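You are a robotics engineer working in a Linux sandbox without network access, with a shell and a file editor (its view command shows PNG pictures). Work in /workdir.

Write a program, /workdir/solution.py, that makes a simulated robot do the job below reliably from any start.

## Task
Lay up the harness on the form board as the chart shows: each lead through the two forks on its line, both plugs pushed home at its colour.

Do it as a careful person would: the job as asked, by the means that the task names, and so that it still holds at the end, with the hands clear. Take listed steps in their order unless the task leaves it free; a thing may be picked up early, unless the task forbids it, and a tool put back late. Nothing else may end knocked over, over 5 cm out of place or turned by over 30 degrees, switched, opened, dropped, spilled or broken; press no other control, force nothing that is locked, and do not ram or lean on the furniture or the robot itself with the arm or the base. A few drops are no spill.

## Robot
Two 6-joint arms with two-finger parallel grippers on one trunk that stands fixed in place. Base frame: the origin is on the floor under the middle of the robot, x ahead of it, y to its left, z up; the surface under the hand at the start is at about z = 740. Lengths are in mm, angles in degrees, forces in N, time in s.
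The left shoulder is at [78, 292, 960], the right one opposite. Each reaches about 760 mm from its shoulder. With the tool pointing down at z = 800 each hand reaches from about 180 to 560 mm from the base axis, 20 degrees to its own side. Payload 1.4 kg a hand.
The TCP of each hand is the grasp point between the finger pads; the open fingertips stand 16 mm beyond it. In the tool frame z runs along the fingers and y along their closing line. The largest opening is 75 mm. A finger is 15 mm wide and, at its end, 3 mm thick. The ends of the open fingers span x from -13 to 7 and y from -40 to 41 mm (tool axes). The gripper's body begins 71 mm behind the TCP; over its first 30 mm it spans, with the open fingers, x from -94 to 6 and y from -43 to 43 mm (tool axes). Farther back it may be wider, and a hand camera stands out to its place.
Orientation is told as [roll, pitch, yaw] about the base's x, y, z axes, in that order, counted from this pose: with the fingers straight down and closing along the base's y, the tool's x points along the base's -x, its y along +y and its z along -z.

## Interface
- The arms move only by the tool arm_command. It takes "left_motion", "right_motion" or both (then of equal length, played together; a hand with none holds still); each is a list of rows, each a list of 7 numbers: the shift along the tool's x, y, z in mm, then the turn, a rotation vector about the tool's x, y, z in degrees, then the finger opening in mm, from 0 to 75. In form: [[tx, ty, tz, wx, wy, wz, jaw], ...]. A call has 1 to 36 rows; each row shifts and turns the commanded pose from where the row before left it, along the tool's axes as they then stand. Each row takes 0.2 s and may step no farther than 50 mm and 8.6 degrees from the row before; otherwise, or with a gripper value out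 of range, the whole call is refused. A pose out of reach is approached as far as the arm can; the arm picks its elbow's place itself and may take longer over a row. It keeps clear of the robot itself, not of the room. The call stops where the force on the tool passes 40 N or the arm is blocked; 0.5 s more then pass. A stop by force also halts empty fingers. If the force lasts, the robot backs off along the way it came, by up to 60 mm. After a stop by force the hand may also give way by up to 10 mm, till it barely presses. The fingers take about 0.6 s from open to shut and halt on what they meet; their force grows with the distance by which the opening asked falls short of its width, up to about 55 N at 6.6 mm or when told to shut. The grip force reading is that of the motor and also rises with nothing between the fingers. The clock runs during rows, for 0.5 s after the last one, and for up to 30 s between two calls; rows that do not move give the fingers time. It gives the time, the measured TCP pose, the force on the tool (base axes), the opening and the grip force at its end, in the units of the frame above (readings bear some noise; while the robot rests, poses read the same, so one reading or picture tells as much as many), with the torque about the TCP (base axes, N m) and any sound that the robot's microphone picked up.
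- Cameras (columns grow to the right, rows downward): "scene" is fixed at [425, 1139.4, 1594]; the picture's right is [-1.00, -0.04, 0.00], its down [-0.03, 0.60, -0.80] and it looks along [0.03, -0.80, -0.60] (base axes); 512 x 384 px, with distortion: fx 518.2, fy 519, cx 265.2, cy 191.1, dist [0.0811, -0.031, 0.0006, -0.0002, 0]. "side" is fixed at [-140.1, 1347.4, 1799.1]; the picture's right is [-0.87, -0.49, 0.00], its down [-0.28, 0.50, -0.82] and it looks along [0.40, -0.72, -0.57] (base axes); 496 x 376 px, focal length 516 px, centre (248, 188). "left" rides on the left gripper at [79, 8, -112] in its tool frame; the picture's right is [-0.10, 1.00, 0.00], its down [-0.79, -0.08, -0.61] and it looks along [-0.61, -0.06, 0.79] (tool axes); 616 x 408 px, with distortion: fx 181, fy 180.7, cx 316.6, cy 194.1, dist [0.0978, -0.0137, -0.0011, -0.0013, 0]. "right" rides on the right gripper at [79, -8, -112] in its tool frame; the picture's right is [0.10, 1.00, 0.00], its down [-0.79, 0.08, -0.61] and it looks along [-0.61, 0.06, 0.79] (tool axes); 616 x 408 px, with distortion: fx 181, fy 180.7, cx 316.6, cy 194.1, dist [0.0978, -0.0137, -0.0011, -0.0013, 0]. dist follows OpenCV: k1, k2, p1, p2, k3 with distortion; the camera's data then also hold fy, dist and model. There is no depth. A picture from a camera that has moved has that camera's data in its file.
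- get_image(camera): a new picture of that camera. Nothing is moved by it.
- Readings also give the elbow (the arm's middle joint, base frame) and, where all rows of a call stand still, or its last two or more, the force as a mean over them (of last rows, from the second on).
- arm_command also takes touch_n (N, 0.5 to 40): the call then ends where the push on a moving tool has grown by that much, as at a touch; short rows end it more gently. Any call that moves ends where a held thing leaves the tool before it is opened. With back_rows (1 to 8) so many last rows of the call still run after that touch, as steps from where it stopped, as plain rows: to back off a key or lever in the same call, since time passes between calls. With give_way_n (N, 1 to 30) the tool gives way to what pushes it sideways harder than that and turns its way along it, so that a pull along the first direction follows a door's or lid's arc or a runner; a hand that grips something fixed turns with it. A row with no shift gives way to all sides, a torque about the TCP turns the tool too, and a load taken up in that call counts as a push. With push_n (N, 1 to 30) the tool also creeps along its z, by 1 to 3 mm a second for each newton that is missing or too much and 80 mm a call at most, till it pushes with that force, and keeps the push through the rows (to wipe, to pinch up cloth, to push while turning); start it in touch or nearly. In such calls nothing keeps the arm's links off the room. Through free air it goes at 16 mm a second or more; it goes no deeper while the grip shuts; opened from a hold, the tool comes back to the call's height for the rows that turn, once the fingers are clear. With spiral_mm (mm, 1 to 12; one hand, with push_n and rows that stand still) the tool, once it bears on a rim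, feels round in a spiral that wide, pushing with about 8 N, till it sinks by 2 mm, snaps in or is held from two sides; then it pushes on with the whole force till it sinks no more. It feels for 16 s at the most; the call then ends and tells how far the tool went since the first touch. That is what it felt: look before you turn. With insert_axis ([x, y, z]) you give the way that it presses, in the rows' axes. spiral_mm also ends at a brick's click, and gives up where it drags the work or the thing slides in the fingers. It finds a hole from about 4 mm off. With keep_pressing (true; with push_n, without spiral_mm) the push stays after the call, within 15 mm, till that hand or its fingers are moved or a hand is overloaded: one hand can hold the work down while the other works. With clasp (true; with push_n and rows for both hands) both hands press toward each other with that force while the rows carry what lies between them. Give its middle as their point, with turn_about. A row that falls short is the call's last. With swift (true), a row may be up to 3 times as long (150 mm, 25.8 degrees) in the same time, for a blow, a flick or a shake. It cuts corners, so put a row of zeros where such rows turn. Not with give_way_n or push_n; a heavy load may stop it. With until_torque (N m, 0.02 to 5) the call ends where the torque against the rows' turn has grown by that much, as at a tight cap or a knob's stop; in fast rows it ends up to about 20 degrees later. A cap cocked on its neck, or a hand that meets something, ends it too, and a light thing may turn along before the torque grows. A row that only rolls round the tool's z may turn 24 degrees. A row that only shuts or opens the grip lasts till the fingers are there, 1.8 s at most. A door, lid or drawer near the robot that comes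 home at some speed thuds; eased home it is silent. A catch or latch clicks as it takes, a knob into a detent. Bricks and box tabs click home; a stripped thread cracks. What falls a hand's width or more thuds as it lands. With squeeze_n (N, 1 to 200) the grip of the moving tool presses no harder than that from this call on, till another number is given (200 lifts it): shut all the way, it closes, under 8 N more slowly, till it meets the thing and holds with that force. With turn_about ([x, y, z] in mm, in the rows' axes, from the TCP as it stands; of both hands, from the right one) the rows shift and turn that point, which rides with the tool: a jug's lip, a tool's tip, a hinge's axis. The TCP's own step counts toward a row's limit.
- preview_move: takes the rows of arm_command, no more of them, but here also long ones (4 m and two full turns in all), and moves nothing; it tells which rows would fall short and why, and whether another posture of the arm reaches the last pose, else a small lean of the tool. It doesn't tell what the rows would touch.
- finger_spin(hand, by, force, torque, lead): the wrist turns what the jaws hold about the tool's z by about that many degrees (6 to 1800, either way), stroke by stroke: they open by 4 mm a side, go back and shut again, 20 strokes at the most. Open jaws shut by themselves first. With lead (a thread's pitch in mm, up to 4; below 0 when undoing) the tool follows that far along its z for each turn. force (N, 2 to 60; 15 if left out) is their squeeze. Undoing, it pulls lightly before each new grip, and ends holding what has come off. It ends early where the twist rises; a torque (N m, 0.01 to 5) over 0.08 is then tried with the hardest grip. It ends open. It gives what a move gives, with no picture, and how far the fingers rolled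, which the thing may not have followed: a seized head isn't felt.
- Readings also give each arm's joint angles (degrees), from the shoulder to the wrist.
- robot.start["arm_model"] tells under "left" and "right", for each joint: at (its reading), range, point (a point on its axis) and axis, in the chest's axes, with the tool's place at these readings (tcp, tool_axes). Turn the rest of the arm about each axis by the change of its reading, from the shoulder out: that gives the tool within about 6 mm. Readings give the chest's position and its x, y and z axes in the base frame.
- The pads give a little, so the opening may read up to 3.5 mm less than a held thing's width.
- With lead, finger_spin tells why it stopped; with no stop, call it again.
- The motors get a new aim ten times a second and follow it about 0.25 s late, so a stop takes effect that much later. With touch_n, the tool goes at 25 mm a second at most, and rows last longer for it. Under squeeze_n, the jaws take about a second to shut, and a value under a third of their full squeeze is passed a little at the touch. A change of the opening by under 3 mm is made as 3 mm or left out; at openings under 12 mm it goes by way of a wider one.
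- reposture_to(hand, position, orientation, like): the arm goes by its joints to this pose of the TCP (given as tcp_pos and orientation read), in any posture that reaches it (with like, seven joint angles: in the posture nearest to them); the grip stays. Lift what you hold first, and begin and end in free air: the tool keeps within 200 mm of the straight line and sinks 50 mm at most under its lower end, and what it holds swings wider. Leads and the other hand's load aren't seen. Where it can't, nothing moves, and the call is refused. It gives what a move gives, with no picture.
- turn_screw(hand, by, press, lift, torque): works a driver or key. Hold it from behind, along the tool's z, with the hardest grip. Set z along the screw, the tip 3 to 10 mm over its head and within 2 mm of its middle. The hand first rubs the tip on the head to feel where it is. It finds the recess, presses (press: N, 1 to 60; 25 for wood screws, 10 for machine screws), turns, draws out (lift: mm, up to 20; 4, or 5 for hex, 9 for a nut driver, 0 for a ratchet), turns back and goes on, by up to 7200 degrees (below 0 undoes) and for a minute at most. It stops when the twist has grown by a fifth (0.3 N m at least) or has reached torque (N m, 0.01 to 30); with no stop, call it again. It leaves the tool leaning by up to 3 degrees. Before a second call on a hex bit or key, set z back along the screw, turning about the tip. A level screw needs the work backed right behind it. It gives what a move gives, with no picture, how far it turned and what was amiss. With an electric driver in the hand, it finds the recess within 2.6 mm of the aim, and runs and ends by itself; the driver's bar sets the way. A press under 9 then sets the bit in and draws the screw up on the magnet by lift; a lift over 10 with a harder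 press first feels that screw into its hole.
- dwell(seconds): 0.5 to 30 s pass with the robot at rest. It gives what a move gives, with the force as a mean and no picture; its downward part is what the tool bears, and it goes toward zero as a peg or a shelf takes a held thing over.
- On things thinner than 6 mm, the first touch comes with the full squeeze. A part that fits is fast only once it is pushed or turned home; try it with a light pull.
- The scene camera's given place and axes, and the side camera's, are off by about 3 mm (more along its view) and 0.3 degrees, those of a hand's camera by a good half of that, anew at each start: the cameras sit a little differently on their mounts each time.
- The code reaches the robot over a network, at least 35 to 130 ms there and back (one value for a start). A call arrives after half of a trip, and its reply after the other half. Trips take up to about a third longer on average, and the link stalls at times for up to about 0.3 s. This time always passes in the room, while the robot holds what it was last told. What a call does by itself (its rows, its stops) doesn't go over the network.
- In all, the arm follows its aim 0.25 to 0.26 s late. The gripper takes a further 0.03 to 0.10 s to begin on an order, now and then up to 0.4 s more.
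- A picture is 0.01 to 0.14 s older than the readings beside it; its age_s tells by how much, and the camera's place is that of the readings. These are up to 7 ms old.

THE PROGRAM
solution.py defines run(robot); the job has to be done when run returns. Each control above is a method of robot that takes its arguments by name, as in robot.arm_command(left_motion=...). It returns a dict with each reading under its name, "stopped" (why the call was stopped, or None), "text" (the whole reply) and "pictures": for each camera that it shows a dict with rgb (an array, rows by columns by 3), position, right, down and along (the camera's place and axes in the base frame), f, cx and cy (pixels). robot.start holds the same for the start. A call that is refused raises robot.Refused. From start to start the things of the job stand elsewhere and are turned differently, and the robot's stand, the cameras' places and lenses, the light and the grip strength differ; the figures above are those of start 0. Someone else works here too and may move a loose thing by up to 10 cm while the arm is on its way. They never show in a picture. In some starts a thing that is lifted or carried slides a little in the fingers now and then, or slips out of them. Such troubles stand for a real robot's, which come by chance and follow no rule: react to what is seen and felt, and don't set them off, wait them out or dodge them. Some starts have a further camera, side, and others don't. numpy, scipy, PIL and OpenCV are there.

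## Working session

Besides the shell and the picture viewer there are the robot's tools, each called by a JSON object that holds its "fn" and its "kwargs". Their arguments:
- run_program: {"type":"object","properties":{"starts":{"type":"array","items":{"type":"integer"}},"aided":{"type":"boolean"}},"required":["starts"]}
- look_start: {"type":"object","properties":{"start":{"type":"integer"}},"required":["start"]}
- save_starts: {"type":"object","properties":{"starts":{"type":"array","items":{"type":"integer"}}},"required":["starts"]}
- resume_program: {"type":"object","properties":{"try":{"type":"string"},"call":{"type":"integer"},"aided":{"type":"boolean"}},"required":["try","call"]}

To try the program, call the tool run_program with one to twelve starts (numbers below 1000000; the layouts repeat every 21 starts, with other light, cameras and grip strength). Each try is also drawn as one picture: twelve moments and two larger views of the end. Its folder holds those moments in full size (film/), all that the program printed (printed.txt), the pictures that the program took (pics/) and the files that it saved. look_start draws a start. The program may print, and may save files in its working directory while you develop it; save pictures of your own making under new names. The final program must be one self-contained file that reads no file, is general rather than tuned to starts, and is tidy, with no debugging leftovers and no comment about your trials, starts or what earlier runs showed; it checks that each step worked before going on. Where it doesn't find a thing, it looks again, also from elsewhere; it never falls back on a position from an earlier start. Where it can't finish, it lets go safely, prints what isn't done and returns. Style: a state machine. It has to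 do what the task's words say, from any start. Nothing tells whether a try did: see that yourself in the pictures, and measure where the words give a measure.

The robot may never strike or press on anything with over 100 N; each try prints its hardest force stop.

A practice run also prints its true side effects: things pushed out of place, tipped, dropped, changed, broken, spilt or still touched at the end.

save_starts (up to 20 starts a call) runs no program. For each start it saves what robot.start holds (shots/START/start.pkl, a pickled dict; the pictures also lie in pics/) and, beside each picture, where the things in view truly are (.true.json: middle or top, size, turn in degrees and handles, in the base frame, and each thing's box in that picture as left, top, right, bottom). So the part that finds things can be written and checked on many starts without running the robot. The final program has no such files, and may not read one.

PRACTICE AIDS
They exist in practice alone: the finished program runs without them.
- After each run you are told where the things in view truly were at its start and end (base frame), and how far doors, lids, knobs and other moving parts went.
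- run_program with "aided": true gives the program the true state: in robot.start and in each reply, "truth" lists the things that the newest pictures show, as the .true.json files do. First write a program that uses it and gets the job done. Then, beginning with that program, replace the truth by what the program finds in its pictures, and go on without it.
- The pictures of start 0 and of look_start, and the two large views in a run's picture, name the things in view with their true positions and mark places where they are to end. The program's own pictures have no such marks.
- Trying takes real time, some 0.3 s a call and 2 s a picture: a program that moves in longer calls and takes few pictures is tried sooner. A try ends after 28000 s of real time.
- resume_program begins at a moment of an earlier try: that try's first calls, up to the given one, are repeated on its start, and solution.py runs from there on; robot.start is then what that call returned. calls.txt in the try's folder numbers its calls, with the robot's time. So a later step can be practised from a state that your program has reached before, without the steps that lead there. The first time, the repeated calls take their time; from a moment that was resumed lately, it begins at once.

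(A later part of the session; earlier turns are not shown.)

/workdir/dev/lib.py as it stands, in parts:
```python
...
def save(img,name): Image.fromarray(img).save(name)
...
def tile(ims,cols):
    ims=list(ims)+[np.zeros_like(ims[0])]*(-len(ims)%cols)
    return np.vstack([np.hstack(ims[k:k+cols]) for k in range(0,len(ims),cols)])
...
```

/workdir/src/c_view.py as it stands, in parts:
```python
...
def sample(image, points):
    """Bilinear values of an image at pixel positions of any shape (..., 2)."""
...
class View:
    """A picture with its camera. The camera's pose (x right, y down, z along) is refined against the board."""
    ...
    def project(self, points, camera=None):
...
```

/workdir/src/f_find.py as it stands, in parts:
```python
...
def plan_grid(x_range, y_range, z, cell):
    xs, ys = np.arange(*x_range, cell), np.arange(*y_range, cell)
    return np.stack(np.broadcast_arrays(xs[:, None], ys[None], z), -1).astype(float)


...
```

```bash
cd /workdir; cat src/f_*.py src/g_*.py
```

```text
# ---------------------------------------------------------------- finding the board and the plugs

TABLE_HEIGHT = 740.0


def plan_grid(x_range, y_range, z, cell):
    xs, ys = np.arange(*x_range, cell), np.arange(*y_range, cell)
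    return np.stack(np.broadcast_arrays(xs[:, None], ys[None], z), -1).astype(float)


def find_board(view):
    """The board's pose as a view shows it; None where it doesn't show."""
    cell, half = 4.0, (65, 95)
    grid = plan_grid((100, 1000), (-800, 800), TABLE_HEIGHT + BOARD_THICKNESS, cell)
    pixels = view.project(grid)
    plan = np.where(view.open_at(pixels), np.minimum(sample(view.maps["white"], pixels), 0.8), 0.3).astype(np.float32)
    local = plan_grid(*[(-h * cell, (h + 0.5) * cell) for h in half], 0, cell)
    guesses = []
    for yaw in range(-24, 25, 3):
        beyond = (np.abs(local @ turn(yaw * Z))[..., :2] - BOARD_HALF).max(-1)
        inside, outside = (beyond < 0) & (beyond > -30), (beyond > 0) & (beyond < 24)
        pattern = (inside / inside.sum() - outside / outside.sum()).astype(np.float32)
        scores = cv2.matchTemplate(plan, pattern, cv2.TM_CCORR)
        for i, j in np.argwhere(scores >= cv2.dilate(scores, np.ones((9, 9), np.uint8))):
            guesses.append((scores[i, j], pose(grid[i + half[0], j + half[1]], turn(yaw * Z))))
    best, board = 0.4, None
    for _, guess in sorted(guesses, key=lambda g: -g[0])[:6]:
        for along in (0, -25, 25, -50, 50, -75, 75):
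            start = guess @ pose(along * Y)
            state, _, fitting, shown = view.fit_board(np.eye(4), inv(start) @ view.camera, (12, 12, 5, 0.3, 0.3, 2),
                                                      spans=(5, 4, 3, 2.5, 2))
            if fitting >= 100 and fitting > best * shown:
                best, board = fitting / shown, start @ inv(nudged(np.eye(4), state))
        if best > 0.5:
            break
    trace("board", None, round(best, 2))
    return board


def rest_height(points):
    """Height of the surface (board frame) under points: the board or the table."""
    return np.where(np.all(np.abs(points[..., :2]) < BOARD_HALF, -1), 0.0, -BOARD_THICKNESS)


def plug_probes():
    """Points in a lying plug's frame that should show its colour, and points around it that should not."""
    inside = [(x, y, z) for x in (-7, 0, 7) for y in (-11, -4, 4, 11) for z in (-3, 6)]
    inside += [(x, y, 1) for x in (-4, 4) for y in (17, 23)] * 3 + [(0, y, -3) for y in (-28, -34, -40)]
    outside = [(x, y, 0) for x in (-17, 17) for y in (-12, -4, 4, 12)] + [(x, 32, 0) for x in (-6, 0, 6)]
    outside += [(x, y, 0) for x in (-1, 1) for x, y in ((13 * x, 23), (9 * x, -21), (9 * x, -27))] + [(0, -19, 0)] * 2
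    return np.array(inside, float), np.array(outside, float)


PROBES_INSIDE, PROBES_OUTSIDE = plug_probes()


def find_plugs(view, board, colour):
    """Plugs of a colour that lie on the table or the board: pairs of a worth up to 1 and a pose, best first."""
    cell = 2.5
    grid = plan_grid((-230, 380), (-700, 700), 0, cell)
    grid[..., 2] = rest_height(grid) + BODY_HALF[2]
    pixels = view.project(apply(board, grid))
    plan = sample(view.purity(colour), pixels) * view.open_at(pixels, 1)
    bulk, around = cv2.blur(plan, (7, 7)), cv2.blur(plan, (33, 33))
    peaks = (bulk > 0.5) & (around < 0.45) & (bulk + 1e-3 >= cv2.dilate(bulk, np.ones((9, 9), np.uint8)))
    count, _, _, middles = cv2.connectedComponentsWithStats(cv2.dilate(peaks.astype(np.uint8), np.ones((3, 3), np.uint8)))
    eye, found = apply(inv(board), view.camera[:3, 3]), []
    turns = np.array([turn(yaw * Z) for yaw in range(0, 360, 10)])
    shifts = plan_grid((-12, 13), (-12, 13), 0, 3).reshape(-1, 3)
    ring = 42 * turns[::2, :, 0] - BODY_HALF[2] * Z
    for j, i in np.round(middles[1:count]).astype(int):
        middle = grid[i, j]
        if ray_hits_boxes(middle, (eye - middle)[None], HOUSINGS + [[2.0], [-2.0]], 1)[0]:
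            continue
        on_paper = np.mean(sample(view.maps["white"], view.project(apply(board, middle + ring))) > 0.45) > 0.4
        if on_paper and np.any(np.abs(middle[:2]) > BOARD_HALF + 25):
            continue
        worth = 0
        for probes, sign in ((PROBES_INSIDE, 1), (PROBES_OUTSIDE, -1)):
            points = middle + shifts[:, None, None] + np.einsum("tij,pj->tpi", turns, probes)
            worth = worth + sign * sample(view.purity(colour), view.project(apply(board, points))).mean(-1)
        s, t = np.unravel_index(worth.argmax(), worth.shape)
        place = middle + shifts[s]
        place[2] = rest_height(place) + BODY_HALF[2]
        found.append((float(worth[s, t]), board @ pose(place, turns[t])))
    kept = []
    for worth, plug in sorted(found, key=lambda f: -f[0]):
        if worth > 0.4 and all(norm(plug[:3, 3] - other[:3, 3]) > 30 for _, other in kept):
            kept.append((worth, plug))
    return kept


def likeliest_plugs(sightings, known, length):
    """The loose plugs of a lead that several views agree on best, beside its known plugs; None while in doubt."""
    votes = []
    for _, plug in sorted(itertools.chain(*sightings), key=lambda f: -f[0]):
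        others = known + [p for _, p in votes]
        if all(norm(plug[:3, 3] - other[:3, 3]) > 30 for other in others):
            near = [max((w for w, p in found if norm(p[:3, 3] - plug[:3, 3]) < 22), default=0) for found in sightings]
            votes.append((sum(max(0, worth - 0.5) for worth in near), plug))
    choices = []
    for chosen in itertools.combinations([vote for vote in votes if vote[0] > 0.25], 2 - len(known)):
        a, b = known + [plug for _, plug in chosen]
        if norm(a[:3, 3] - b[:3, 3]) < length + 35:
            choices.append((sum(vote for vote, _ in chosen), [plug for _, plug in chosen]))
    return max(choices, key=lambda choice: choice[0])[1] if choices else None


def fork_passage(views, board, colour, fork):
    """Where a lead passes a fork, as several views agree: how surely (0 to 1), how far aside and how high."""
    places = plan_grid((-60, 61), (2, 80), 0, 2.0)[..., [0, 2, 1]].reshape(-1, 3)
    ways = unit([(x, 1, z) for x in (-0.8, -0.4, 0, 0.4, 0.8) for z in (-0.4, 0, 0.4)])
    pieces = ways[:, None] * np.linspace(-12, 12, 7)[:, None]
    points = apply(board, np.r_[fork, 0] + places[:, None, None] + pieces)
    total, count = 0, 0
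    for view in views:
        pixels = view.project(points)
        seen = view.open_at(pixels)
        total, count = total + np.sum(seen * sample(view.purity(colour), pixels), -1), count + np.sum(seen, -1)
    worth = (total / np.maximum(count, 18)).max(1)
    x, _, z = places[worth.argmax()]
    return worth.max(), x, z


# ---------------------------------------------------------------- handling one plug

LOOSE, HELD, HOME = "loose", "held", "home"
# How far a plug may be off its guess, along and about its own axes.
GRIPPED_SPREAD, HELD_SPREAD = (2, 3, 0.7, 2, 3, 6), (0.5, 1.5, 0.25, 4, 1, 3)
SLID_SPREAD, SEATED_SPREAD = (1.5, 5, 1.5, 14, 10, 6), (0.5, 5, 0.3, 1.5, 0.7, 1)
WIDE_SPANS = (14, 11, 8, 6, 4, 3, 2.5, 2.5)
# How deep the nose is when it has reached the latch, and is home.
AT_LATCH, AT_HOME = 4.5, 10.3
TOUCH_FORCE, FEED_FORCES, HOME_FORCES = 2.0, (7, 9, 11, 13), (27, 31, 34)


class End:
    """One end of a lead with the hand that works it."""

    def __init__(self, rig, colour, index):
        self.rig, self.colour, self.index, self.arm = rig, colour, index, rig.arms[index]
        self.socket = rig.board @ socket_poses(colour)[index]
        self.mouth, self.stops = self.socket @ pose(BODY_HALF[1] * Y), (self.socket, self.before_socket(18))
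        self.state, self.lying, self.hold, self.berth = LOOSE, None, None, None
        self.square, self.misses = False, 0

    def before_socket(self, gap):
        return self.socket @ pose([0, -NOSE_LENGTH - gap, 0])

    def tool_for(self, plug):
        return plug @ inv(self.hold)

    def eased(self, plug, most=60):
        """The tool's pose that carries the plug there, rolled about the lead no more than reach and room ask for."""
        tools = {roll: self.tool_for(plug @ pose(rotation=turn(roll * Y))) for roll in range(-most, most + 1, 5)}
        return tools[max(tools, key=lambda roll: min(room(self.arm, self.rig.board, tools[roll]), 12) - 0.1 * abs(roll))]

    @property
    def plug(self):
        return self.socket if self.state == HOME else self.arm.tool @ self.hold if self.state == HELD else self.lying

    def rest_level(self):
        board = self.rig.board
        return board[2, 3] + rest_height(apply(inv(board), self.lying[:3, 3])) + BODY_HALF[2]

    def sight(self, reach=150):
        """Finds the lying plug anew, within reach of where it was; tells whether it is there."""
        view, board = self.rig.look(self.arm), self.rig.board
        spread = (5, 5, 0.5 + 1.5 * view.doubt, 1, 1, 8)
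        plug, share = view.fit_plug(board, self.colour, self.lying, spread)
        if share < 0.8:
            guesses = [p for _, p in find_plugs(view, board, self.colour) if norm(p[:3, 3] - self.lying[:3, 3]) < reach]
            fits = [view.fit_plug(board, self.colour, p, spread) for p in guesses[:4]]
            plug, share = max(fits + [(plug, share)], key=lambda f: f[1])
        trace("sight", self, view, plug, share, view.doubt)
        plug = self.arm.tool @ inv(view.tool) @ plug
        self.lying = facing(plug[:3, 3], plug[:3, 1]) if share > 0.55 else None
        return share > 0.55

    def pick(self, grip, square):
        """Takes the plug by its boot; tells whether the hand holds it. Breaks off if the plug has moved.

        The fingers come down behind the plug's body and close up to it. Where the hand leans, the lower one slides
        along the table till it is under the boot. A square grip is one that serves for the socket."""
        rig, arm, planned = self.rig, self.arm, self.lying
        slant, outward = abs(grip[0, 2]), np.sign(grip[0, 2]) * X
        short, under, ahead = -9 * slant ** 2, max(0, 10 * slant - 4), 4 + 2 * slant
        press = -4 - 6 * slant - 14 * max(0, slant - 0.5)

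        def tool(forth, out, height):
            return {arm: self.lying @ pose(forth * Y + out * outward + height * Z) @ grip}

        arm.jaw = 17
        for height in (70, 20)[int(norm((arm.tool - tool(-7, short, 40)[arm])[:3, 3]) < 40):]:
            if not (rig.travel(arm, tool(-7, short, height)[arm]) and self.sight()):
                return False
            change = step_between(planned, self.lying)
            if norm(change[:3]) > 25 or abs(change[5]) > 12:
                return False
        for _ in range(2):
            off = step_between(arm.tool, tool(-7, short, 15)[arm])[:3] @ self.lying[:3, :3]
            if norm(off[:2]) > 2 and not rig.move(tool(-7, short, 15), stride=6):
                return False
        if not rig.move(tool(-7, short, 2), stride=5):
            return False
        trace("low", self, step_between(tool(-7, short, 2)[arm], arm.tool)[:3] @ self.lying[:3, :3])
        arm.jaw = 12.5 if slant < 0.3 else 17
        rig.move(tool(-6, short, 2), tool(ahead, short, 2), tool(ahead + 1, short, press), stride=3, touching=True)
        arm.jaw = 12.5
        rig.move(tool(ahead + 1, under, press - 4 * slant), stride=2, touching=True)
        rig.set_jaws({arm: 0})
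        if self.measure_grip(grip, slant) and (self.sits_square() or not square):
            self.state, self.square = HELD, square
        else:
            self.let_go()
        return self.state == HELD

    def measure_grip(self, grip, slant):
        """Finds how the plug sits in the fingers that have just shut; tells whether they hold its boot."""
        view = self.rig.look(self.arm, loaded=True)
        shift = apply(view.tool @ inv(grip), BOOT) - apply(self.lying, BOOT)
        guess = shifted(self.lying, np.r_[shift[:2], 0.5 + self.rest_level() - self.lying[2, 3]])
        spread = GRIPPED_SPREAD + np.array([0, 0, view.doubt, 4 * slant, 10 * slant, 0])
        plug, share = view.fit_plug(self.rig.board, self.colour, guess, spread, BOOT, WIDE_SPANS)
        self.hold = inv(view.tool) @ plug
        trace("shut", self, view, plug, share, self.arm.force)
        return share > 0.5 and 4 < self.arm.width < 8.5 and apply(self.hold, BOOT)[2] < FINGERTIP + 1

    def sits_square(self):
        """Whether the fingers hold the whole boot, well inside their tips."""
        boot = apply(self.hold, BOOT)
        return self.arm.width > 6.1 and boot[0] < 5.5 and boot[2] < FINGERTIP - 1.5

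    def follow(self, view):
        """Follows the plug's slipping in the fingers; tells whether it is still there."""
        guess, board = view.tool @ self.hold, self.rig.board
        plug, share = view.fit_plug(board, self.colour, guess, HELD_SPREAD, BOOT)
        if share < 0.7:
            slid, better = view.fit_plug(board, self.colour, guess, SLID_SPREAD, BOOT, WIDE_SPANS)
            if better > share + 0.15:
                plug, share = slid, better
        if share > 0.55:
            self.hold = inv(view.tool) @ plug
        self.share = share  # trace
        return share > 0.3 and self.arm.width > 1.5

    def check_hold(self):
        view = self.rig.look(self.arm)
        if not self.follow(view):
            self.state, self.lying = LOOSE, None
        trace("hold", self, view, view.tool @ self.hold, self.share)
        return self.state == HELD

    def let_go(self):
        """Opens the fingers a little and draws them up and away from the plug."""
        self.rig.set_jaws({self.arm: 16})
        tool = self.arm.tool
        clear = shifted(tool, -14 * tool[:3, 2] - 3 * tool[:3, 0] + 4 * Z)
        self.rig.move({self.arm: clear}, {self.arm: shifted(clear, 35 * Z)}, stride=12)

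    def watch(self, loaded=True):
        """Notes where the nose's tip and the boot stand from the socket's mouth, and how deep the nose is in it.

        A picture tells least along its line of sight; so the depth is read where that line meets the socket's axis."""
        view = self.rig.look(self.arm, loaded)
        self.follow(view)
        self.nose, self.boot = apply(inv(self.mouth) @ view.tool @ self.hold, [NOSE_TIP, BOOT])
        sight = self.nose - apply(inv(self.mouth), view.camera[:3, 3])
        self.unsure = unit(sight * (1, 0, 1))
        nearest = self.nose - sight * (self.nose @ self.unsure) / (sight @ self.unsure)
        self.depth = nearest[1] if norm(nearest[::2]) < 1.7 and norm(nearest - self.nose) < 10 else -np.inf
        trace("nose", self, view, view.tool @ self.hold, self.share, self.nose, max(self.depth, -9.9), self.boot, apply(self.hold, BOOT), self.arm.width)

    def seated_depth(self, view, guess=NOSE_LENGTH):
        """How deep the nose of a plug that sits in its socket is in, and the share of its outline that fits."""
        plug, share = view.fit_plug(self.rig.board, self.colour, self.before_socket(-guess), SEATED_SPREAD)
        depth = (inv(self.socket) @ plug)[1, 3] + NOSE_LENGTH
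        trace("seated", self, view, plug, share, depth)
        return depth, share

    def change(self, shift=(0, 0, 0), force=0.0, roll=0.0):
        """The change of the joints that shifts the nose (socket's axes), adds to its push and rolls it."""
        arm, axes, nose = self.arm, self.socket[:3, :3], apply(self.hold, NOSE_TIP)
        return arm.joint_step(np.r_[axes @ shift, roll * axes[:, 1]], nose) + arm.yield_to(force * axes[:, 1], nose)

    def work(self, *changes, loaded=True):
        done = self.rig.shift_joints(self.arm, *changes)
        self.watch(loaded)
        return done

    def caught(self):
        return self.depth + self.nose[1] > 1.6

    def find_mouth(self):
        """Sets the nose lightly on the socket's face and sweeps it, along the line of sight, till its chamfer catches."""
        self.rig.move({self.arm: self.tool_for(self.before_socket(8))}, stride=6)
        self.watch(loaded=False)
        for _ in range(3):
            if norm(self.nose[::2]) > 2.5 or self.nose[1] < -9:
                self.work(self.change(-self.nose - 5 * Y), loaded=False)
        for count in range(8):
            along = self.nose @ self.unsure
            aside, way = self.nose * (1, 0, 1) - along * self.unsure, -1 if along > 2.5 else 1
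            start, end = -way * max(4, abs(along)), way * min(7 + count, 10)
            changes = [self.change((start - along) * self.unsure - aside),
                       self.change((max(0, -self.nose[1]) + (count > 0)) * Y, TOUCH_FORCE * (count == 0))]
            if norm(aside) < 3.5:
                changes += [self.change((end - start) / 3 * self.unsure)] * 3 + [self.change((2 * way - end) * self.unsure)]
            trace("sweep", self)
            if not self.work(*changes):
                return False
            if self.caught():
                return True
        return False

    def feed(self):
        """Keeps the boot in line and rolls the caught nose to and fro till it slides in up to the latch."""
        for count, more in enumerate(np.diff([TOUCH_FORCE, *FEED_FORCES])):
            if self.depth >= AT_LATCH or not self.caught():
                break
            roll = 5 + 2 * count
            trace("work", self)
            self.work(self.change(1.5 * Y - self.boot * (1, 0, 1), more),
                      *[self.change(roll=share * roll) for share in (1, -2, 1)])
        return self.depth >= AT_LATCH

    def push_home(self):
        """Gives the fed plug short, ever firmer pushes; tells whether it has snapped home."""
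        arm = self.arm
        for force in HOME_FORCES:
            rest, push = arm.q + arm.sag + self.change(6 * Y - self.boot * (1, 0, 1)), self.change(force=1)
            forces = [*np.arange(12, force, 5), force, force, force, *np.arange(force - 6, 2, -6), 2, 2]
            self.rig.play({arm: [arm.command_for(rest + f * push) for f in forces]})
            trace("push", self, force, self.rig.heard, self.arm.force)
            snapped = "snap" in self.rig.heard
            self.watch()
            if snapped or self.depth > AT_HOME + 1:
                return True
            if self.depth < AT_LATCH:
                break
        return False

    def withdraw(self):
        """Takes the push off the plug and draws it straight back till it is clear of the socket."""
        self.work(self.arm.q + self.arm.sag - self.arm.aim, self.change(-(max(self.nose[1], 0) + 12) * Y))
        for _ in range(8):
            if self.nose[1] > -5:
                self.work(self.change(-4 * Y, -2), *[self.change(roll=roll) for roll in (3, -6, 3)])
        return self.nose[1] <= -5

    def unplug(self):
        """Draws a plug that is home, and still in the fingers, out of its socket."""
        self.state = HELD
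        self.watch()
        self.withdraw()

    def insert(self):
        """Takes the plug from before its socket home, or back again; tells whether it is home."""
        if self.find_mouth() and self.feed() and self.push_home():
            self.state = HOME
        else:
            self.withdraw()
        return self.state == HOME
```

```bash
cd /workdir; cat src/h_*.py; cat dev/e23.py
```

```text
# ---------------------------------------------------------------- the job, as a state machine

LANE = 145.0


class Setback(Exception):
    """A carrying move was stopped, or a plug is no longer held."""


class Job:
    """Each state is a method that does its step, checks it and returns the next state."""

    def __init__(self, robot):
        self.rig = Rig(robot)
        self.waiting, self.done = list(COLOURS), []
        self.colour, self.ends, self.steps = None, [], 0

    def run(self):
        state = self.find_the_board
        while state:
            trace("STATE", None, state.__name__, self.colour)
            self.steps += 1
            try:
                state = state()
            except Setback:
                state = self.take_stock
            if self.steps > 24 and state != self.next_lead:
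                state, self.steps = self.give_up_lead, 0

    # ---- helpers

    def those(self, state):
        return [end for end in self.ends if end.state == state]

    def carry(self, *stages, stride):
        if not self.rig.move(*stages, stride=stride):
            raise Setback

    def check_holds(self):
        if not all([end.check_hold() for end in self.those(HELD)]):
            raise Setback

    def lane_spot(self, end, out):
        """Where a plug lies in front of the board, so far out to its hand's side."""
        middle = np.array([self.rig.board[0, 3] - LANE, 0, TABLE_HEIGHT + BODY_HALF[2]])
        return facing(middle + out * end.arm.outward, end.arm.outward)

    def put_down(self, spots):
        """Lowers the held plugs to their spots and lets go of those that want a better grip."""
        self.carry({end.arm: end.eased(shifted(spot, 16 * Z), 25) for end, spot in spots.items()}, stride=20)
        for end, spot in spots.items():
            if not end.square:
                self.carry({end.arm: end.eased(shifted(spot, 1.5 * Z), 25)}, stride=6)
                end.let_go()
                end.state, end.lying, end.misses = LOOSE, spot, 0

    def lookouts(self):
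        """Pairs of poses from which the hands survey the table on both sides of the board."""
        for x, y, lean in ((400, 330, 0), (540, 380, 25), (520, 230, 25), (420, 500, 0), (540, 500, 30)):
            yield {arm: pose(np.array([x, 0, 930]) + y * arm.outward,
                             turn(-lean * Y) @ turn(-90 * arm.outward[1] * Z) @ DOWN) for arm in self.rig.arms}

    # ---- states

    def find_the_board(self):
        rig = self.rig
        views = {name: View(rig.robot.start["pictures"][name]) for name in rig.fixed}
        for lookout in (*self.lookouts(), None):
            boards = {name: find_board(view) for name, view in views.items()}
            found = [board for board in boards.values() if board is not None]
            if found or not lookout:
                break
            rig.move(lookout)
            views = {name: rig.picture(name) for name in rig.fixed}
        if not found:
            return self.finish
        x, y = np.mean([board[:2, 3] for board in found], 0)
        yaw = np.mean([turn_of(board[:3, :3])[2] for board in found])
        rig.board = pose((x, y, TABLE_HEIGHT + BOARD_THICKNESS), turn(yaw * Z))
        for name, board in boards.items():
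            if board is not None:
                rig.fixed[name] = rig.board @ inv(board) @ views[name].camera
        return self.calibrate

    def calibrate(self):
        """Finds how each camera sits on its hand, by the fingertips, and each arm's error, by the board."""
        rig = self.rig
        views, tips = {arm: [] for arm in rig.arms}, {}
        for count, (x, y) in enumerate(((-150, 150), (-110, 175), (-135, 200), (-95, 155), (-165, 185))):
            rig.move({arm: rig.board @ pose(np.array([x, 0, 125]) + y * arm.outward, turn(-15 * Y) @ DOWN)
                      for arm in rig.arms})
            for arm in rig.arms:
                views[arm].append(rig.shoot(arm))
                tips[arm] = fingertips(views[arm], arm.mount, WIDEST)
            if count > 0 and all(tip is not None for tip in tips.values()):
                break
        for arm in rig.arms:
            if tips[arm] is not None:
                arm.mount = shifted(arm.mount, np.clip(TIPS_SEEN - tips[arm], -7, 7))
            for view in views[arm]:
                rig.place(arm, view)
            trace("tips", None, tips[arm], [view.counts for view in views[arm]])
        rig.move(next(self.lookouts()))
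        return self.next_lead

    def next_lead(self):
        if not self.waiting:
            return self.finish
        self.colour, self.steps = self.waiting.pop(0), 0
        self.ends = [End(self.rig, self.colour, index) for index in (0, 1)]
        return self.locate

    def locate(self):
        """Looks for the loose plugs whose places aren't known, from more and more places."""
        rig = self.rig
        missing = [end for end in self.those(LOOSE) if end.lying is None]
        if not missing:
            return self.pick
        known = [end.plug for end in self.ends if end not in missing]
        free = [end.arm for end in self.those(LOOSE)]
        sightings = []
        for lookout in (None, *self.lookouts()):
            if lookout:
                for arm in free:
                    rig.travel(arm, lookout[arm])
            for view in [rig.overview(name) for name in rig.fixed] + [rig.look(arm) for arm in free]:
                sightings.append(find_plugs(view, rig.board, self.colour))
            plugs = likeliest_plugs(sightings, known, LEAD_LENGTH[self.colour])
            if plugs:
                for end, plug in zip(missing, sorted(plugs, key=lambda p: -p[1, 3])):
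                    end.lying = plug
                    trace("found", end, plug[:3, 3], turn_of(plug[:3, :3])[2].round())
                return self.pick
        return self.hoist if self.those(HELD) else self.give_up_lead

    def pick(self):
        """Takes the loose plugs, each in its hand; with a square grip where there is room for one."""
        board = self.rig.board
        for end in self.those(LOOSE)[::-1]:
            square = plan_grip(end.arm, board, end.lying, end.stops)
            plan = square or plan_grip(end.arm, board, end.lying)
            trace("plan", end, bool(square), plan and (round(plan[0]), rt(plan[1])))
            end.berth = end.lying if square else None
            if plan and end.misses < 4 and not end.pick(plan[1], bool(square)):
                end.misses += 1
                return self.pick if end.lying is not None else self.locate
        if not self.those(LOOSE):
            return self.lift
        return self.hoist if self.those(HELD) else self.give_up_lead

    def hoist(self):
        """Lifts the lead by its one held plug till it hangs free, and pays it out in front of the board."""
        (held,), (free,) = self.those(HELD), self.those(LOOSE)
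        rig, arm, length = self.rig, held.arm, LEAD_LENGTH[self.colour]
        rig.park(free.arm)
        start = arm.tool[:3, 3] + 90 * Z
        foot = start - length / 2 * arm.outward if free.lying is None else free.lying[:3, 3]
        hanging, clear = TABLE_HEIGHT + length - 10, TABLE_HEIGHT + length + 90
        over = within_reach(arm, np.r_[foot[:2], hanging])
        landing = self.lane_spot(held, 130 - length / 2)[:3, 3] * (1, 1, 0)
        rise = [start + (over - start) * (1 - np.cos(a), 1 - np.cos(a), np.sin(a)) for a in np.radians((25, 50, 70, 90))]
        self.carry({arm: shifted(arm.tool, 40 * Z)}, *[{arm: reaching(arm, point)} for point in rise], stride=18)
        trace("hang", held)
        self.carry(*[{arm: reaching(arm, point)} for point in (within_reach(arm, np.r_[over[:2], clear]), landing + clear * Z)], stride=10)
        trace("hang", held)
        self.check_holds()
        spot = self.lane_spot(held, 100 + length / 2)
        touch, low = landing + hanging * Z, spot[:3, 3] + 120 * Z
        self.carry(*[{arm: reaching(arm, touch + (low - touch) * share)} for share in np.linspace(0, 1, 6)], stride=14)
        self.check_holds()
        free.lying, free.misses = None, 0
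        self.put_down({held: spot})
        return self.locate

    def lift(self):
        height = self.rig.board[2, 3] + 135
        self.carry({end.arm: shifted(end.arm.tool, 30 * Z) for end in self.ends},
                   {end.arm: end.eased(shifted(end.plug, (height - end.plug[2, 3]) * Z)) for end in self.ends}, stride=20)
        self.check_holds()
        for end in self.ends:
            end.square = end.square and end.sits_square()
        return self.lay if all(end.square for end in self.ends) else self.set_down

    def set_down(self):
        """Lays the lead out where its plugs can be gripped squarely: back where it lay, or in front of the board."""
        length, spots = LEAD_LENGTH[self.colour], {end: end.berth for end in self.ends}
        first, second = spots.values()
        if first is None or second is None or abs(norm((first - second)[:3, 3]) - length + 20) > 30:
            spots = {end: self.lane_spot(end, length / 2 - 10) for end in self.ends}
        self.carry({end.arm: end.eased(shifted(spots[end], 140 * Z)) for end in self.ends}, stride=25)
        self.check_holds()
        self.put_down(spots)
        return self.pick

    def lay(self):
        """Lowers the lead, held by both plugs, into its two forks, and brings the first plug before its socket."""
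        board, (first, second) = self.rig.board, self.ends
        places = {end: board @ laying_poses(self.colour)[end.index] for end in self.ends}

        def over(height):
            return {end.arm: end.eased(shifted(places[end], height * Z)) for end in self.ends}

        self.carry(over(85), stride=25)
        self.check_holds()
        self.carry(over(75), over(0), stride=12)
        fork = apply(board, np.r_[FORKS[LINES[self.colour][1]], 0])
        way = unit((second.socket[:3, 3] - fork) * [1, 1, 0])
        used = norm(apply(inv(board), first.socket[:3, 3])[:2] - FORKS[0]) + norm(FORKS[1] - FORKS[0]) + 15
        self.carry({first.arm: first.tool_for(shifted(first.before_socket(18), 22 * Z)),
                    second.arm: second.eased(facing(fork + (LEAD_LENGTH[self.colour] - used) * way + 52 * Z, way))}, stride=10)
        return self.plug_in

    def plug_in(self):
        """Brings the next held plug before its socket and pushes it home."""
        end = self.those(HELD)[0]
        self.carry({end.arm: end.tool_for(shifted(end.before_socket(18), (22, 32)[end.index] * Z))},
                   {end.arm: end.tool_for(end.before_socket(18))}, stride=10)
        for _ in range(3):
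            if not end.check_hold():
                break
            if end.insert():
                return self.plug_in if self.those(HELD) else self.release
        end.square = False
        return self.take_stock

    def release(self):
        for end in self.ends:
            end.let_go()
            end.seated_depth(self.rig.look(end.arm))
        self.rig.park(self.rig.arms[1])
        return self.inspect

    def inspect(self):
        """Looks from several places whether the lead runs through both its forks."""
        rig, arm, views = self.rig, self.rig.arms[0], []
        for x, y in ((-60, 90), (30, 90), (45, -40), (-55, -40)):
            rig.travel(arm, reaching(arm, apply(rig.board, (x, y, 100))))
            views.append(rig.look(arm))
            trace("survey", self.ends[0], views[-1], self.ends[0].socket, 0.0)
        for fork in FORKS[[0, LINES[self.colour][1]]]:
            trace("fork", self.ends[0], np.round(fork_passage(views, rig.board, self.colour, fork), 2).tolist())
        rig.park(arm)
        self.done.append(self.colour)
        return self.next_lead

    def take_stock(self):
        """After a setback, sees what the hands still hold and starts the lead afresh."""
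        for end in self.those(HOME):
            end.unplug()
        for end in self.those(HELD):
            end.check_hold()
        for end in self.those(LOOSE):
            end.let_go()
        return self.locate if self.those(LOOSE) else self.lift

    def give_up_lead(self):
        for end in self.ends:
            end.let_go()
        self.rig.park(*self.rig.arms)
        return self.next_lead

    def finish(self):
        for colour in COLOURS:
            if colour not in self.done:
                print(f"Not done: the {colour} lead.")


def run(robot):
    Job(robot).run()


def run(robot):
    robot=Spy(robot); rig=Rig(robot); rig.board=pose([530,50,752]); arm=rig.arms[1]
    def show(t): note(t,'time',arm.time,'aim-q',arm.aim-arm.q,'q',arm.q,'w',arm.width)
    def rep(tool,like=True):
        q=arm.chain.solve(tool)[0]
        try:
            r=robot.reposture_to(hand=arm.side,position=tool[:3,3].tolist(),orientation=Rotation.from_matrix(tool[:3,:3]@DOWN).as_euler('xyz',degrees=True).tolist(),like=np.insert(q,2,0).tolist())
            arm.take(r); arm.command=tool; note(r['stopped'],r['text'].split('\n')[-3:])
        except robot.Refused as e: note('refused',e)
    rig.park(*rig.arms); show('park'); rig.set_jaws({arm:17})
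    T=reaching(arm,np.array([600,-200,850.])); rig.move({arm:T}); show('far')
    rep(arm.read); show('same'); rig.set_jaws({arm:17}); show('still')
    rig.move({arm:shifted(T,-40*Z)}); show('down')
    rep(shifted(arm.read,10*Z)); show('up10'); rig.set_jaws({arm:17}); show('still')
    rep(pose([400,-300,930],turn(90*Z)@DOWN)); show('park'); rig.set_jaws({arm:17}); show('still')
    rig.move({arm:T}); show('far')
    rig.move({arm:reaching(arm,np.array([620,-600,850.]))},stride=40); show('far2')
    robot.dump()
```

View /workdir/start0/pics/000_scene.png

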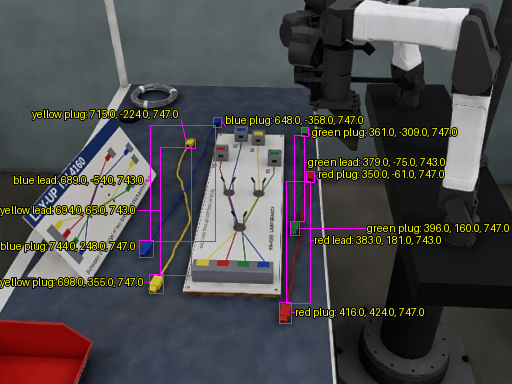

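```bash
cd /workdir; cat dev/cross.py dev/lib.py; ls shots; ls runs | tail -30; python3 - <<'E'
import pickle
s=pickle.load(open('shots/0/start.pkl','rb'))
print(s.keys()); print(s['pictures'].keys())
E
ls shots/0 shots/0/pics; cat shots/0/pics/*scene.true.json | head -c 2500
```

```text
exec(open('/workdir/dev/lib.py').read())
ims=[]
for s in sys.argv[1:]:
    st=pickle.load(open(f'/workdir/shots/{s}/start.pkl','rb')); v=View(st['pictures']['scene'])
    g=plan_grid((600,840),(-640,560),743,1.0); im=sample(v.raw,v.project(g)).astype(np.uint8)[::-1,::-1].copy()
    cv2.putText(im,s,(5,20),0,0.7,(255,255,255),2); ims.append(im)
save(cv2.resize(tile(ims,2),None,fx=0.62,fy=0.62,interpolation=cv2.INTER_AREA),'/workdir/tmp/m.png')
import glob,pickle,json,sys
from PIL import Image
for f in sorted(glob.glob('/workdir/src/*.py')): exec(compile(open(f).read(),f,'exec'))
np.set_printoptions(precision=2,suppress=True,linewidth=190)
def load_pic(path):
    path=path.replace('.png','').replace('.json','')
    p=json.load(open(path+'.json')); p['rgb']=np.array(Image.open(path+'.png').convert('RGB')); return p
def save(img,name): Image.fromarray(img).save(name)
def crop_overlay(v,pts,centre,half=40,z=6,more=()):
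    c=np.round(centre).astype(int); im=cv2.copyMakeBorder(v.raw.astype(np.uint8),200,200,200,200,cv2.BORDER_CONSTANT)
    c=np.clip(c,-100,700)
    im=cv2.resize(im[c[1]+200-half:c[1]+200+half,c[0]+200-half:c[0]+200+half],None,fx=z,fy=z,interpolation=cv2.INTER_CUBIC)
    for P,col in ((pts,(255,0,255)),(more,(0,255,255))):
        for p in P: cv2.circle(im,tuple(int(x*16) for x in (p-c+half+.5)*z-.5),24,col,-1,cv2.LINE_AA,4)
    return im
def tile(ims,cols):
    ims=list(ims)+[np.zeros_like(ims[0])]*(-len(ims)%cols)
    return np.vstack([np.hstack(ims[k:k+cols]) for k in range(0,len(ims),cols)])
def picmap(d):
    L=pickle.load(open(f'/workdir/runs/{d}/log.pkl','rb'))
    fs=sorted([f for f in glob.glob(f'/workdir/runs/{d}/pics/*.png') if '/000_' not in f],key=lambda f:int(f.split('/')[-1].split('_')[0]))
    ns=[i+1 for i,l in enumerate(L) if l[0]=='get_image']
    return dict(zip(ns,fs)) if len(ns)==len(fs) else print('mismatch',len(ns),len(fs))
0
1
10
11
12
13
14
15
16
17
18
19
2
3
4
5
6
7
8
9
021_start13
021_start17
021_start3
022_start1
022_start13
022_start17
022_start3
022_start6
023_start1
023_start13
023_start17
023_start6
024_start1
024_start13
024_start17
024_start6
025_start1
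025_start13
025_start17
025_start6
026_start0
026_start10
026_start12
026_start2
026_start9
027_start1
027_start18
027_start3
027_start5
028_start0
dict_keys(['stopped', 'text', 'time', 'left_tcp_pos', 'left_orientation', 'left_contact_force', 'left_torque', 'left_gripper_width', 'left_grip_force', 'left_joint angles', 'left_elbow', 'right_tcp_pos', 'right_orientation', 'right_contact_force', 'right_torque', 'right_gripper_width', 'right_grip_force', 'right_joint angles', 'right_elbow', 'chest position', 'chest axes', 'pictures', 'arm_model'])
dict_keys(['scene', 'right', 'left', 'side'])
shots/0:
pics
start.pkl

shots/0/pics:
000_left.json
000_left.png
000_left.true.json
000_right.json
000_right.png
000_right.true.json
000_scene.json
000_scene.png
000_scene.true.json
000_side.json
000_side.png
000_side.true.json
{"time_s": 0.0, "things": [{"name": "red lead", "centre": [383.0, 181.0, 743.0], "corners": [[413.0, 402.0, 747.0], [413.0, 402.0, 747.0], [353.0, -40.0, 747.0], [353.0, -40.0, 747.0]], "top_z": 747.0, "box": [286, 181, 310, 303]}, {"name": "red plug", "centre": [416.0, 424.0, 747.0], "size": [20.0, 15.0, 48.0], "yaw": -8.0, "tilt": 90, "foot_top_z": [740.0, 755.0], "box": [279, 302, 291, 323]}, {"name": "red plug", "centre": [350.0, -61.0, 747.0], "size": [20.0, 15.0, 48.0], "yaw": 172.0, "tilt": 90, "foot_top_z": [740.0, 755.0], "box": [306, 171, 314, 182]}, {"name": "blue lead", "centre": [689.0, -54.0, 743.0], "corners": [[741.0, 226.0, 748.0], [741.0, 226.0, 748.0], [652.0, -336.0, 748.0], [652.0, -336.0, 748.0]], "top_z": 748.0, "box": [150, 125, 215, 241]}, {"name": "blue plug", "centre": [744.0, 248.0, 747.0], "size": [20.0, 15.0, 48.0], "yaw": -9.0, "tilt": 90, "foot_top_z": [740.0, 755.0], "box": [139, 240, 153, 257]}, {"name": "blue plug", "centre": [648.0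, -358.0, 747.0], "size": [20.0, 15.0, 48.0], "yaw": 170.0, "tilt": 90, "foot_top_z": [740.0, 755.0], "box": [213, 117, 221, 127]}, {"name": "yellow lead", "centre": [694.0, 65.0, 743.0], "corners": [[720.0, -203.0, 748.0], [694.0, 333.0, 747.0], [694.0, 333.0, 747.0], [720.0, -203.0, 748.0]], "top_z": 748.0, "box": [160, 147, 191, 275]}, {"name": "yellow plug", "centre": [698.0, 355.0, 747.0], "size": [20.0, 15.0, 48.0], "yaw": -10.0, "tilt": 90, "foot_top_z": [740.0, 755.0], "box": [149, 274, 163, 293]}, {"name": "yellow plug", "centre": [715.0, -224.0, 747.0], "size": [20.0, 15.0, 48.0], "yaw": 167.0, "tilt": 90, "foot_top_z": [740.0, 755.0], "box": [185, 139, 195, 148]}, {"name": "green lead", "centre": [379.0, -75.0, 743.0], "corners": [[394.0, 138.0, 747.0], [394.0, 138.0, 747.0], [363.0, -287.0, 747.0], [363.0, -287.0, 747.0]], "top_z": 747.0, "box": [294, 135, 304, 221]}, {"name": "green plug", "centre": [396.0, 160.0, 747.0], "size": [20.0, 15.0, 48.0], "yaw": -4.0, "tilt": 90, "foot_top_z": [740.0, 755.0], "box": [290, 221, 299, 235]}, {"name": "green plug", "centre": [361.0, -309.0, 747.0], "size": [20.0, 15.0, 48.0], "yaw": 176.0, "tilt": 90, "foot_top_z": [740.0, 755.0], "box": [301, 127, 308, 136]}]}
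```

```bash
cd /workdir; cat > dev/cross2.py <<'E'
exec(open('/workdir/dev/lib.py').read())
ims=[]
for s in range(20):
    st=pickle.load(open(f'/workdir/shots/{s}/start.pkl','rb')); v=View(st['pictures']['scene'])
    g=plan_grid((310,440),(-600,560),743,1.0); im=sample(v.raw,v.project(g)).astype(np.uint8)[::-1,::-1].copy()
    cv2.putText(im,str(s),(5,20),0,0.7,(255,255,255),2); ims.append(im)
save(cv2.resize(tile(ims,2),None,fx=0.7,fy=0.7,interpolation=cv2.INTER_AREA),'/workdir/tmp/m.png')
E
python3 dev/cross2.py; cat dev/pk.py dev/ins.py
```

```text
import sys,re,glob
for f in sorted(glob.glob(f'/workdir/runs/{sys.argv[1]}_*/trace.txt'),key=lambda f:int(re.findall(r'start(\d+)',f)[0])):
    s=re.findall(r'start(\d+)',f)[0]
    if sys.argv[2:] and s not in sys.argv[2:]: continue
    line=''
    for l in open(f):
        w=l.split(); N=lambda t:[float(x) for x in re.findall(r'-?\d+\.?\d*',t)]
        if len(w)<3: continue
        if w[1]=='plan': line+=f"\n{s:>2} {w[0]:>3} {w[2]} {w[3][0]} {''.join(w[4:])}".replace("'",'')
        elif w[1]=='low': line+=' L'+','.join(f'{x:.0f}' for x in N(l[l.index('['):]))
        elif w[1]=='hold': line+=' H'+str(N(l[l.index('boot'):])[6])
        elif w[1]=='shut': b=N(l[l.index('boot'):]); line+=f" [{b[0]:.0f},{b[1]:.0f},{b[2]:.0f} w{b[6]} {re.findall(r'\) (\d\.\d\d)',l)[0][:3]}]"
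        elif w[0]=='#' and 'blocked' not in l: line+=' #'+w[1]+('F' if 'force' in l else 'L' if 'left the' in l else 'R' if 'reach' in l else '?')
        elif w[1]=='STATE' and w[2] not in('pick','next_lead','lift','lay','plug_in','calibrate','find_the_board'): line+=' '+w[2].upper()[:4]
    print(line[6:] if line.startswith(' LOCA') else line)
import sys,re,glob
for f in sorted(glob.glob(f'/workdir/runs/{sys.argv[1]}_*/trace.txt'),key=lambda f:int(re.findall(r'start(\d+)',f)[0])):
    s=re.findall(r'start(\d+)',f)[0]
    if sys.argv[2:] and s not in sys.argv[2:]: continue
    line='';hold={};on=False;act=''
    for l in open(f):
        w=l.split(); N=lambda t:[float(x) for x in re.findall(r'-?(?:\d+\.?\d*|inf)',t)]
        if len(w)<3: continue
        if w[1]=='hold':
            b=N(l[l.index('boot'):]); 
            if on and line: print(line); line=''
            on=False; hold[w[2]]=f"b{b[0]:.0f},{b[2]:.0f} w{b[6]}"; continue
        if w[1]=='nose' and 'TRUE' in l:
            t=N(l[l.index('TRUE'):])
            if not on: on=True; line=f"{s:>2} {w[0]:>3} {w[2]} {hold.get(w[2])}"
            if not act: line+=f" ({t[0]:.0f},{t[1]:.0f},{t[2]:.0f})"
            else: line+=f" {act}{t[1]:.0f}/{t[7]:.1f}"+(f"({t[0]:.0f},{t[2]:.0f})" if t[1]<1.5 else '')+f"p{t[3]:.0f}"
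            act=''
        elif w[1]=='sweep': act='S'
        elif w[1]=='work': act='W'
        elif w[1]=='push': act=f"P{w[3]}"+('!' if 'snap' in l else ':')
        elif w[0]=='#' and on and 'blocked' not in l: line+=' STOP'
        elif w[1]=='STATE' and line: print(line); line='';on=False
    if line: print(line)
```

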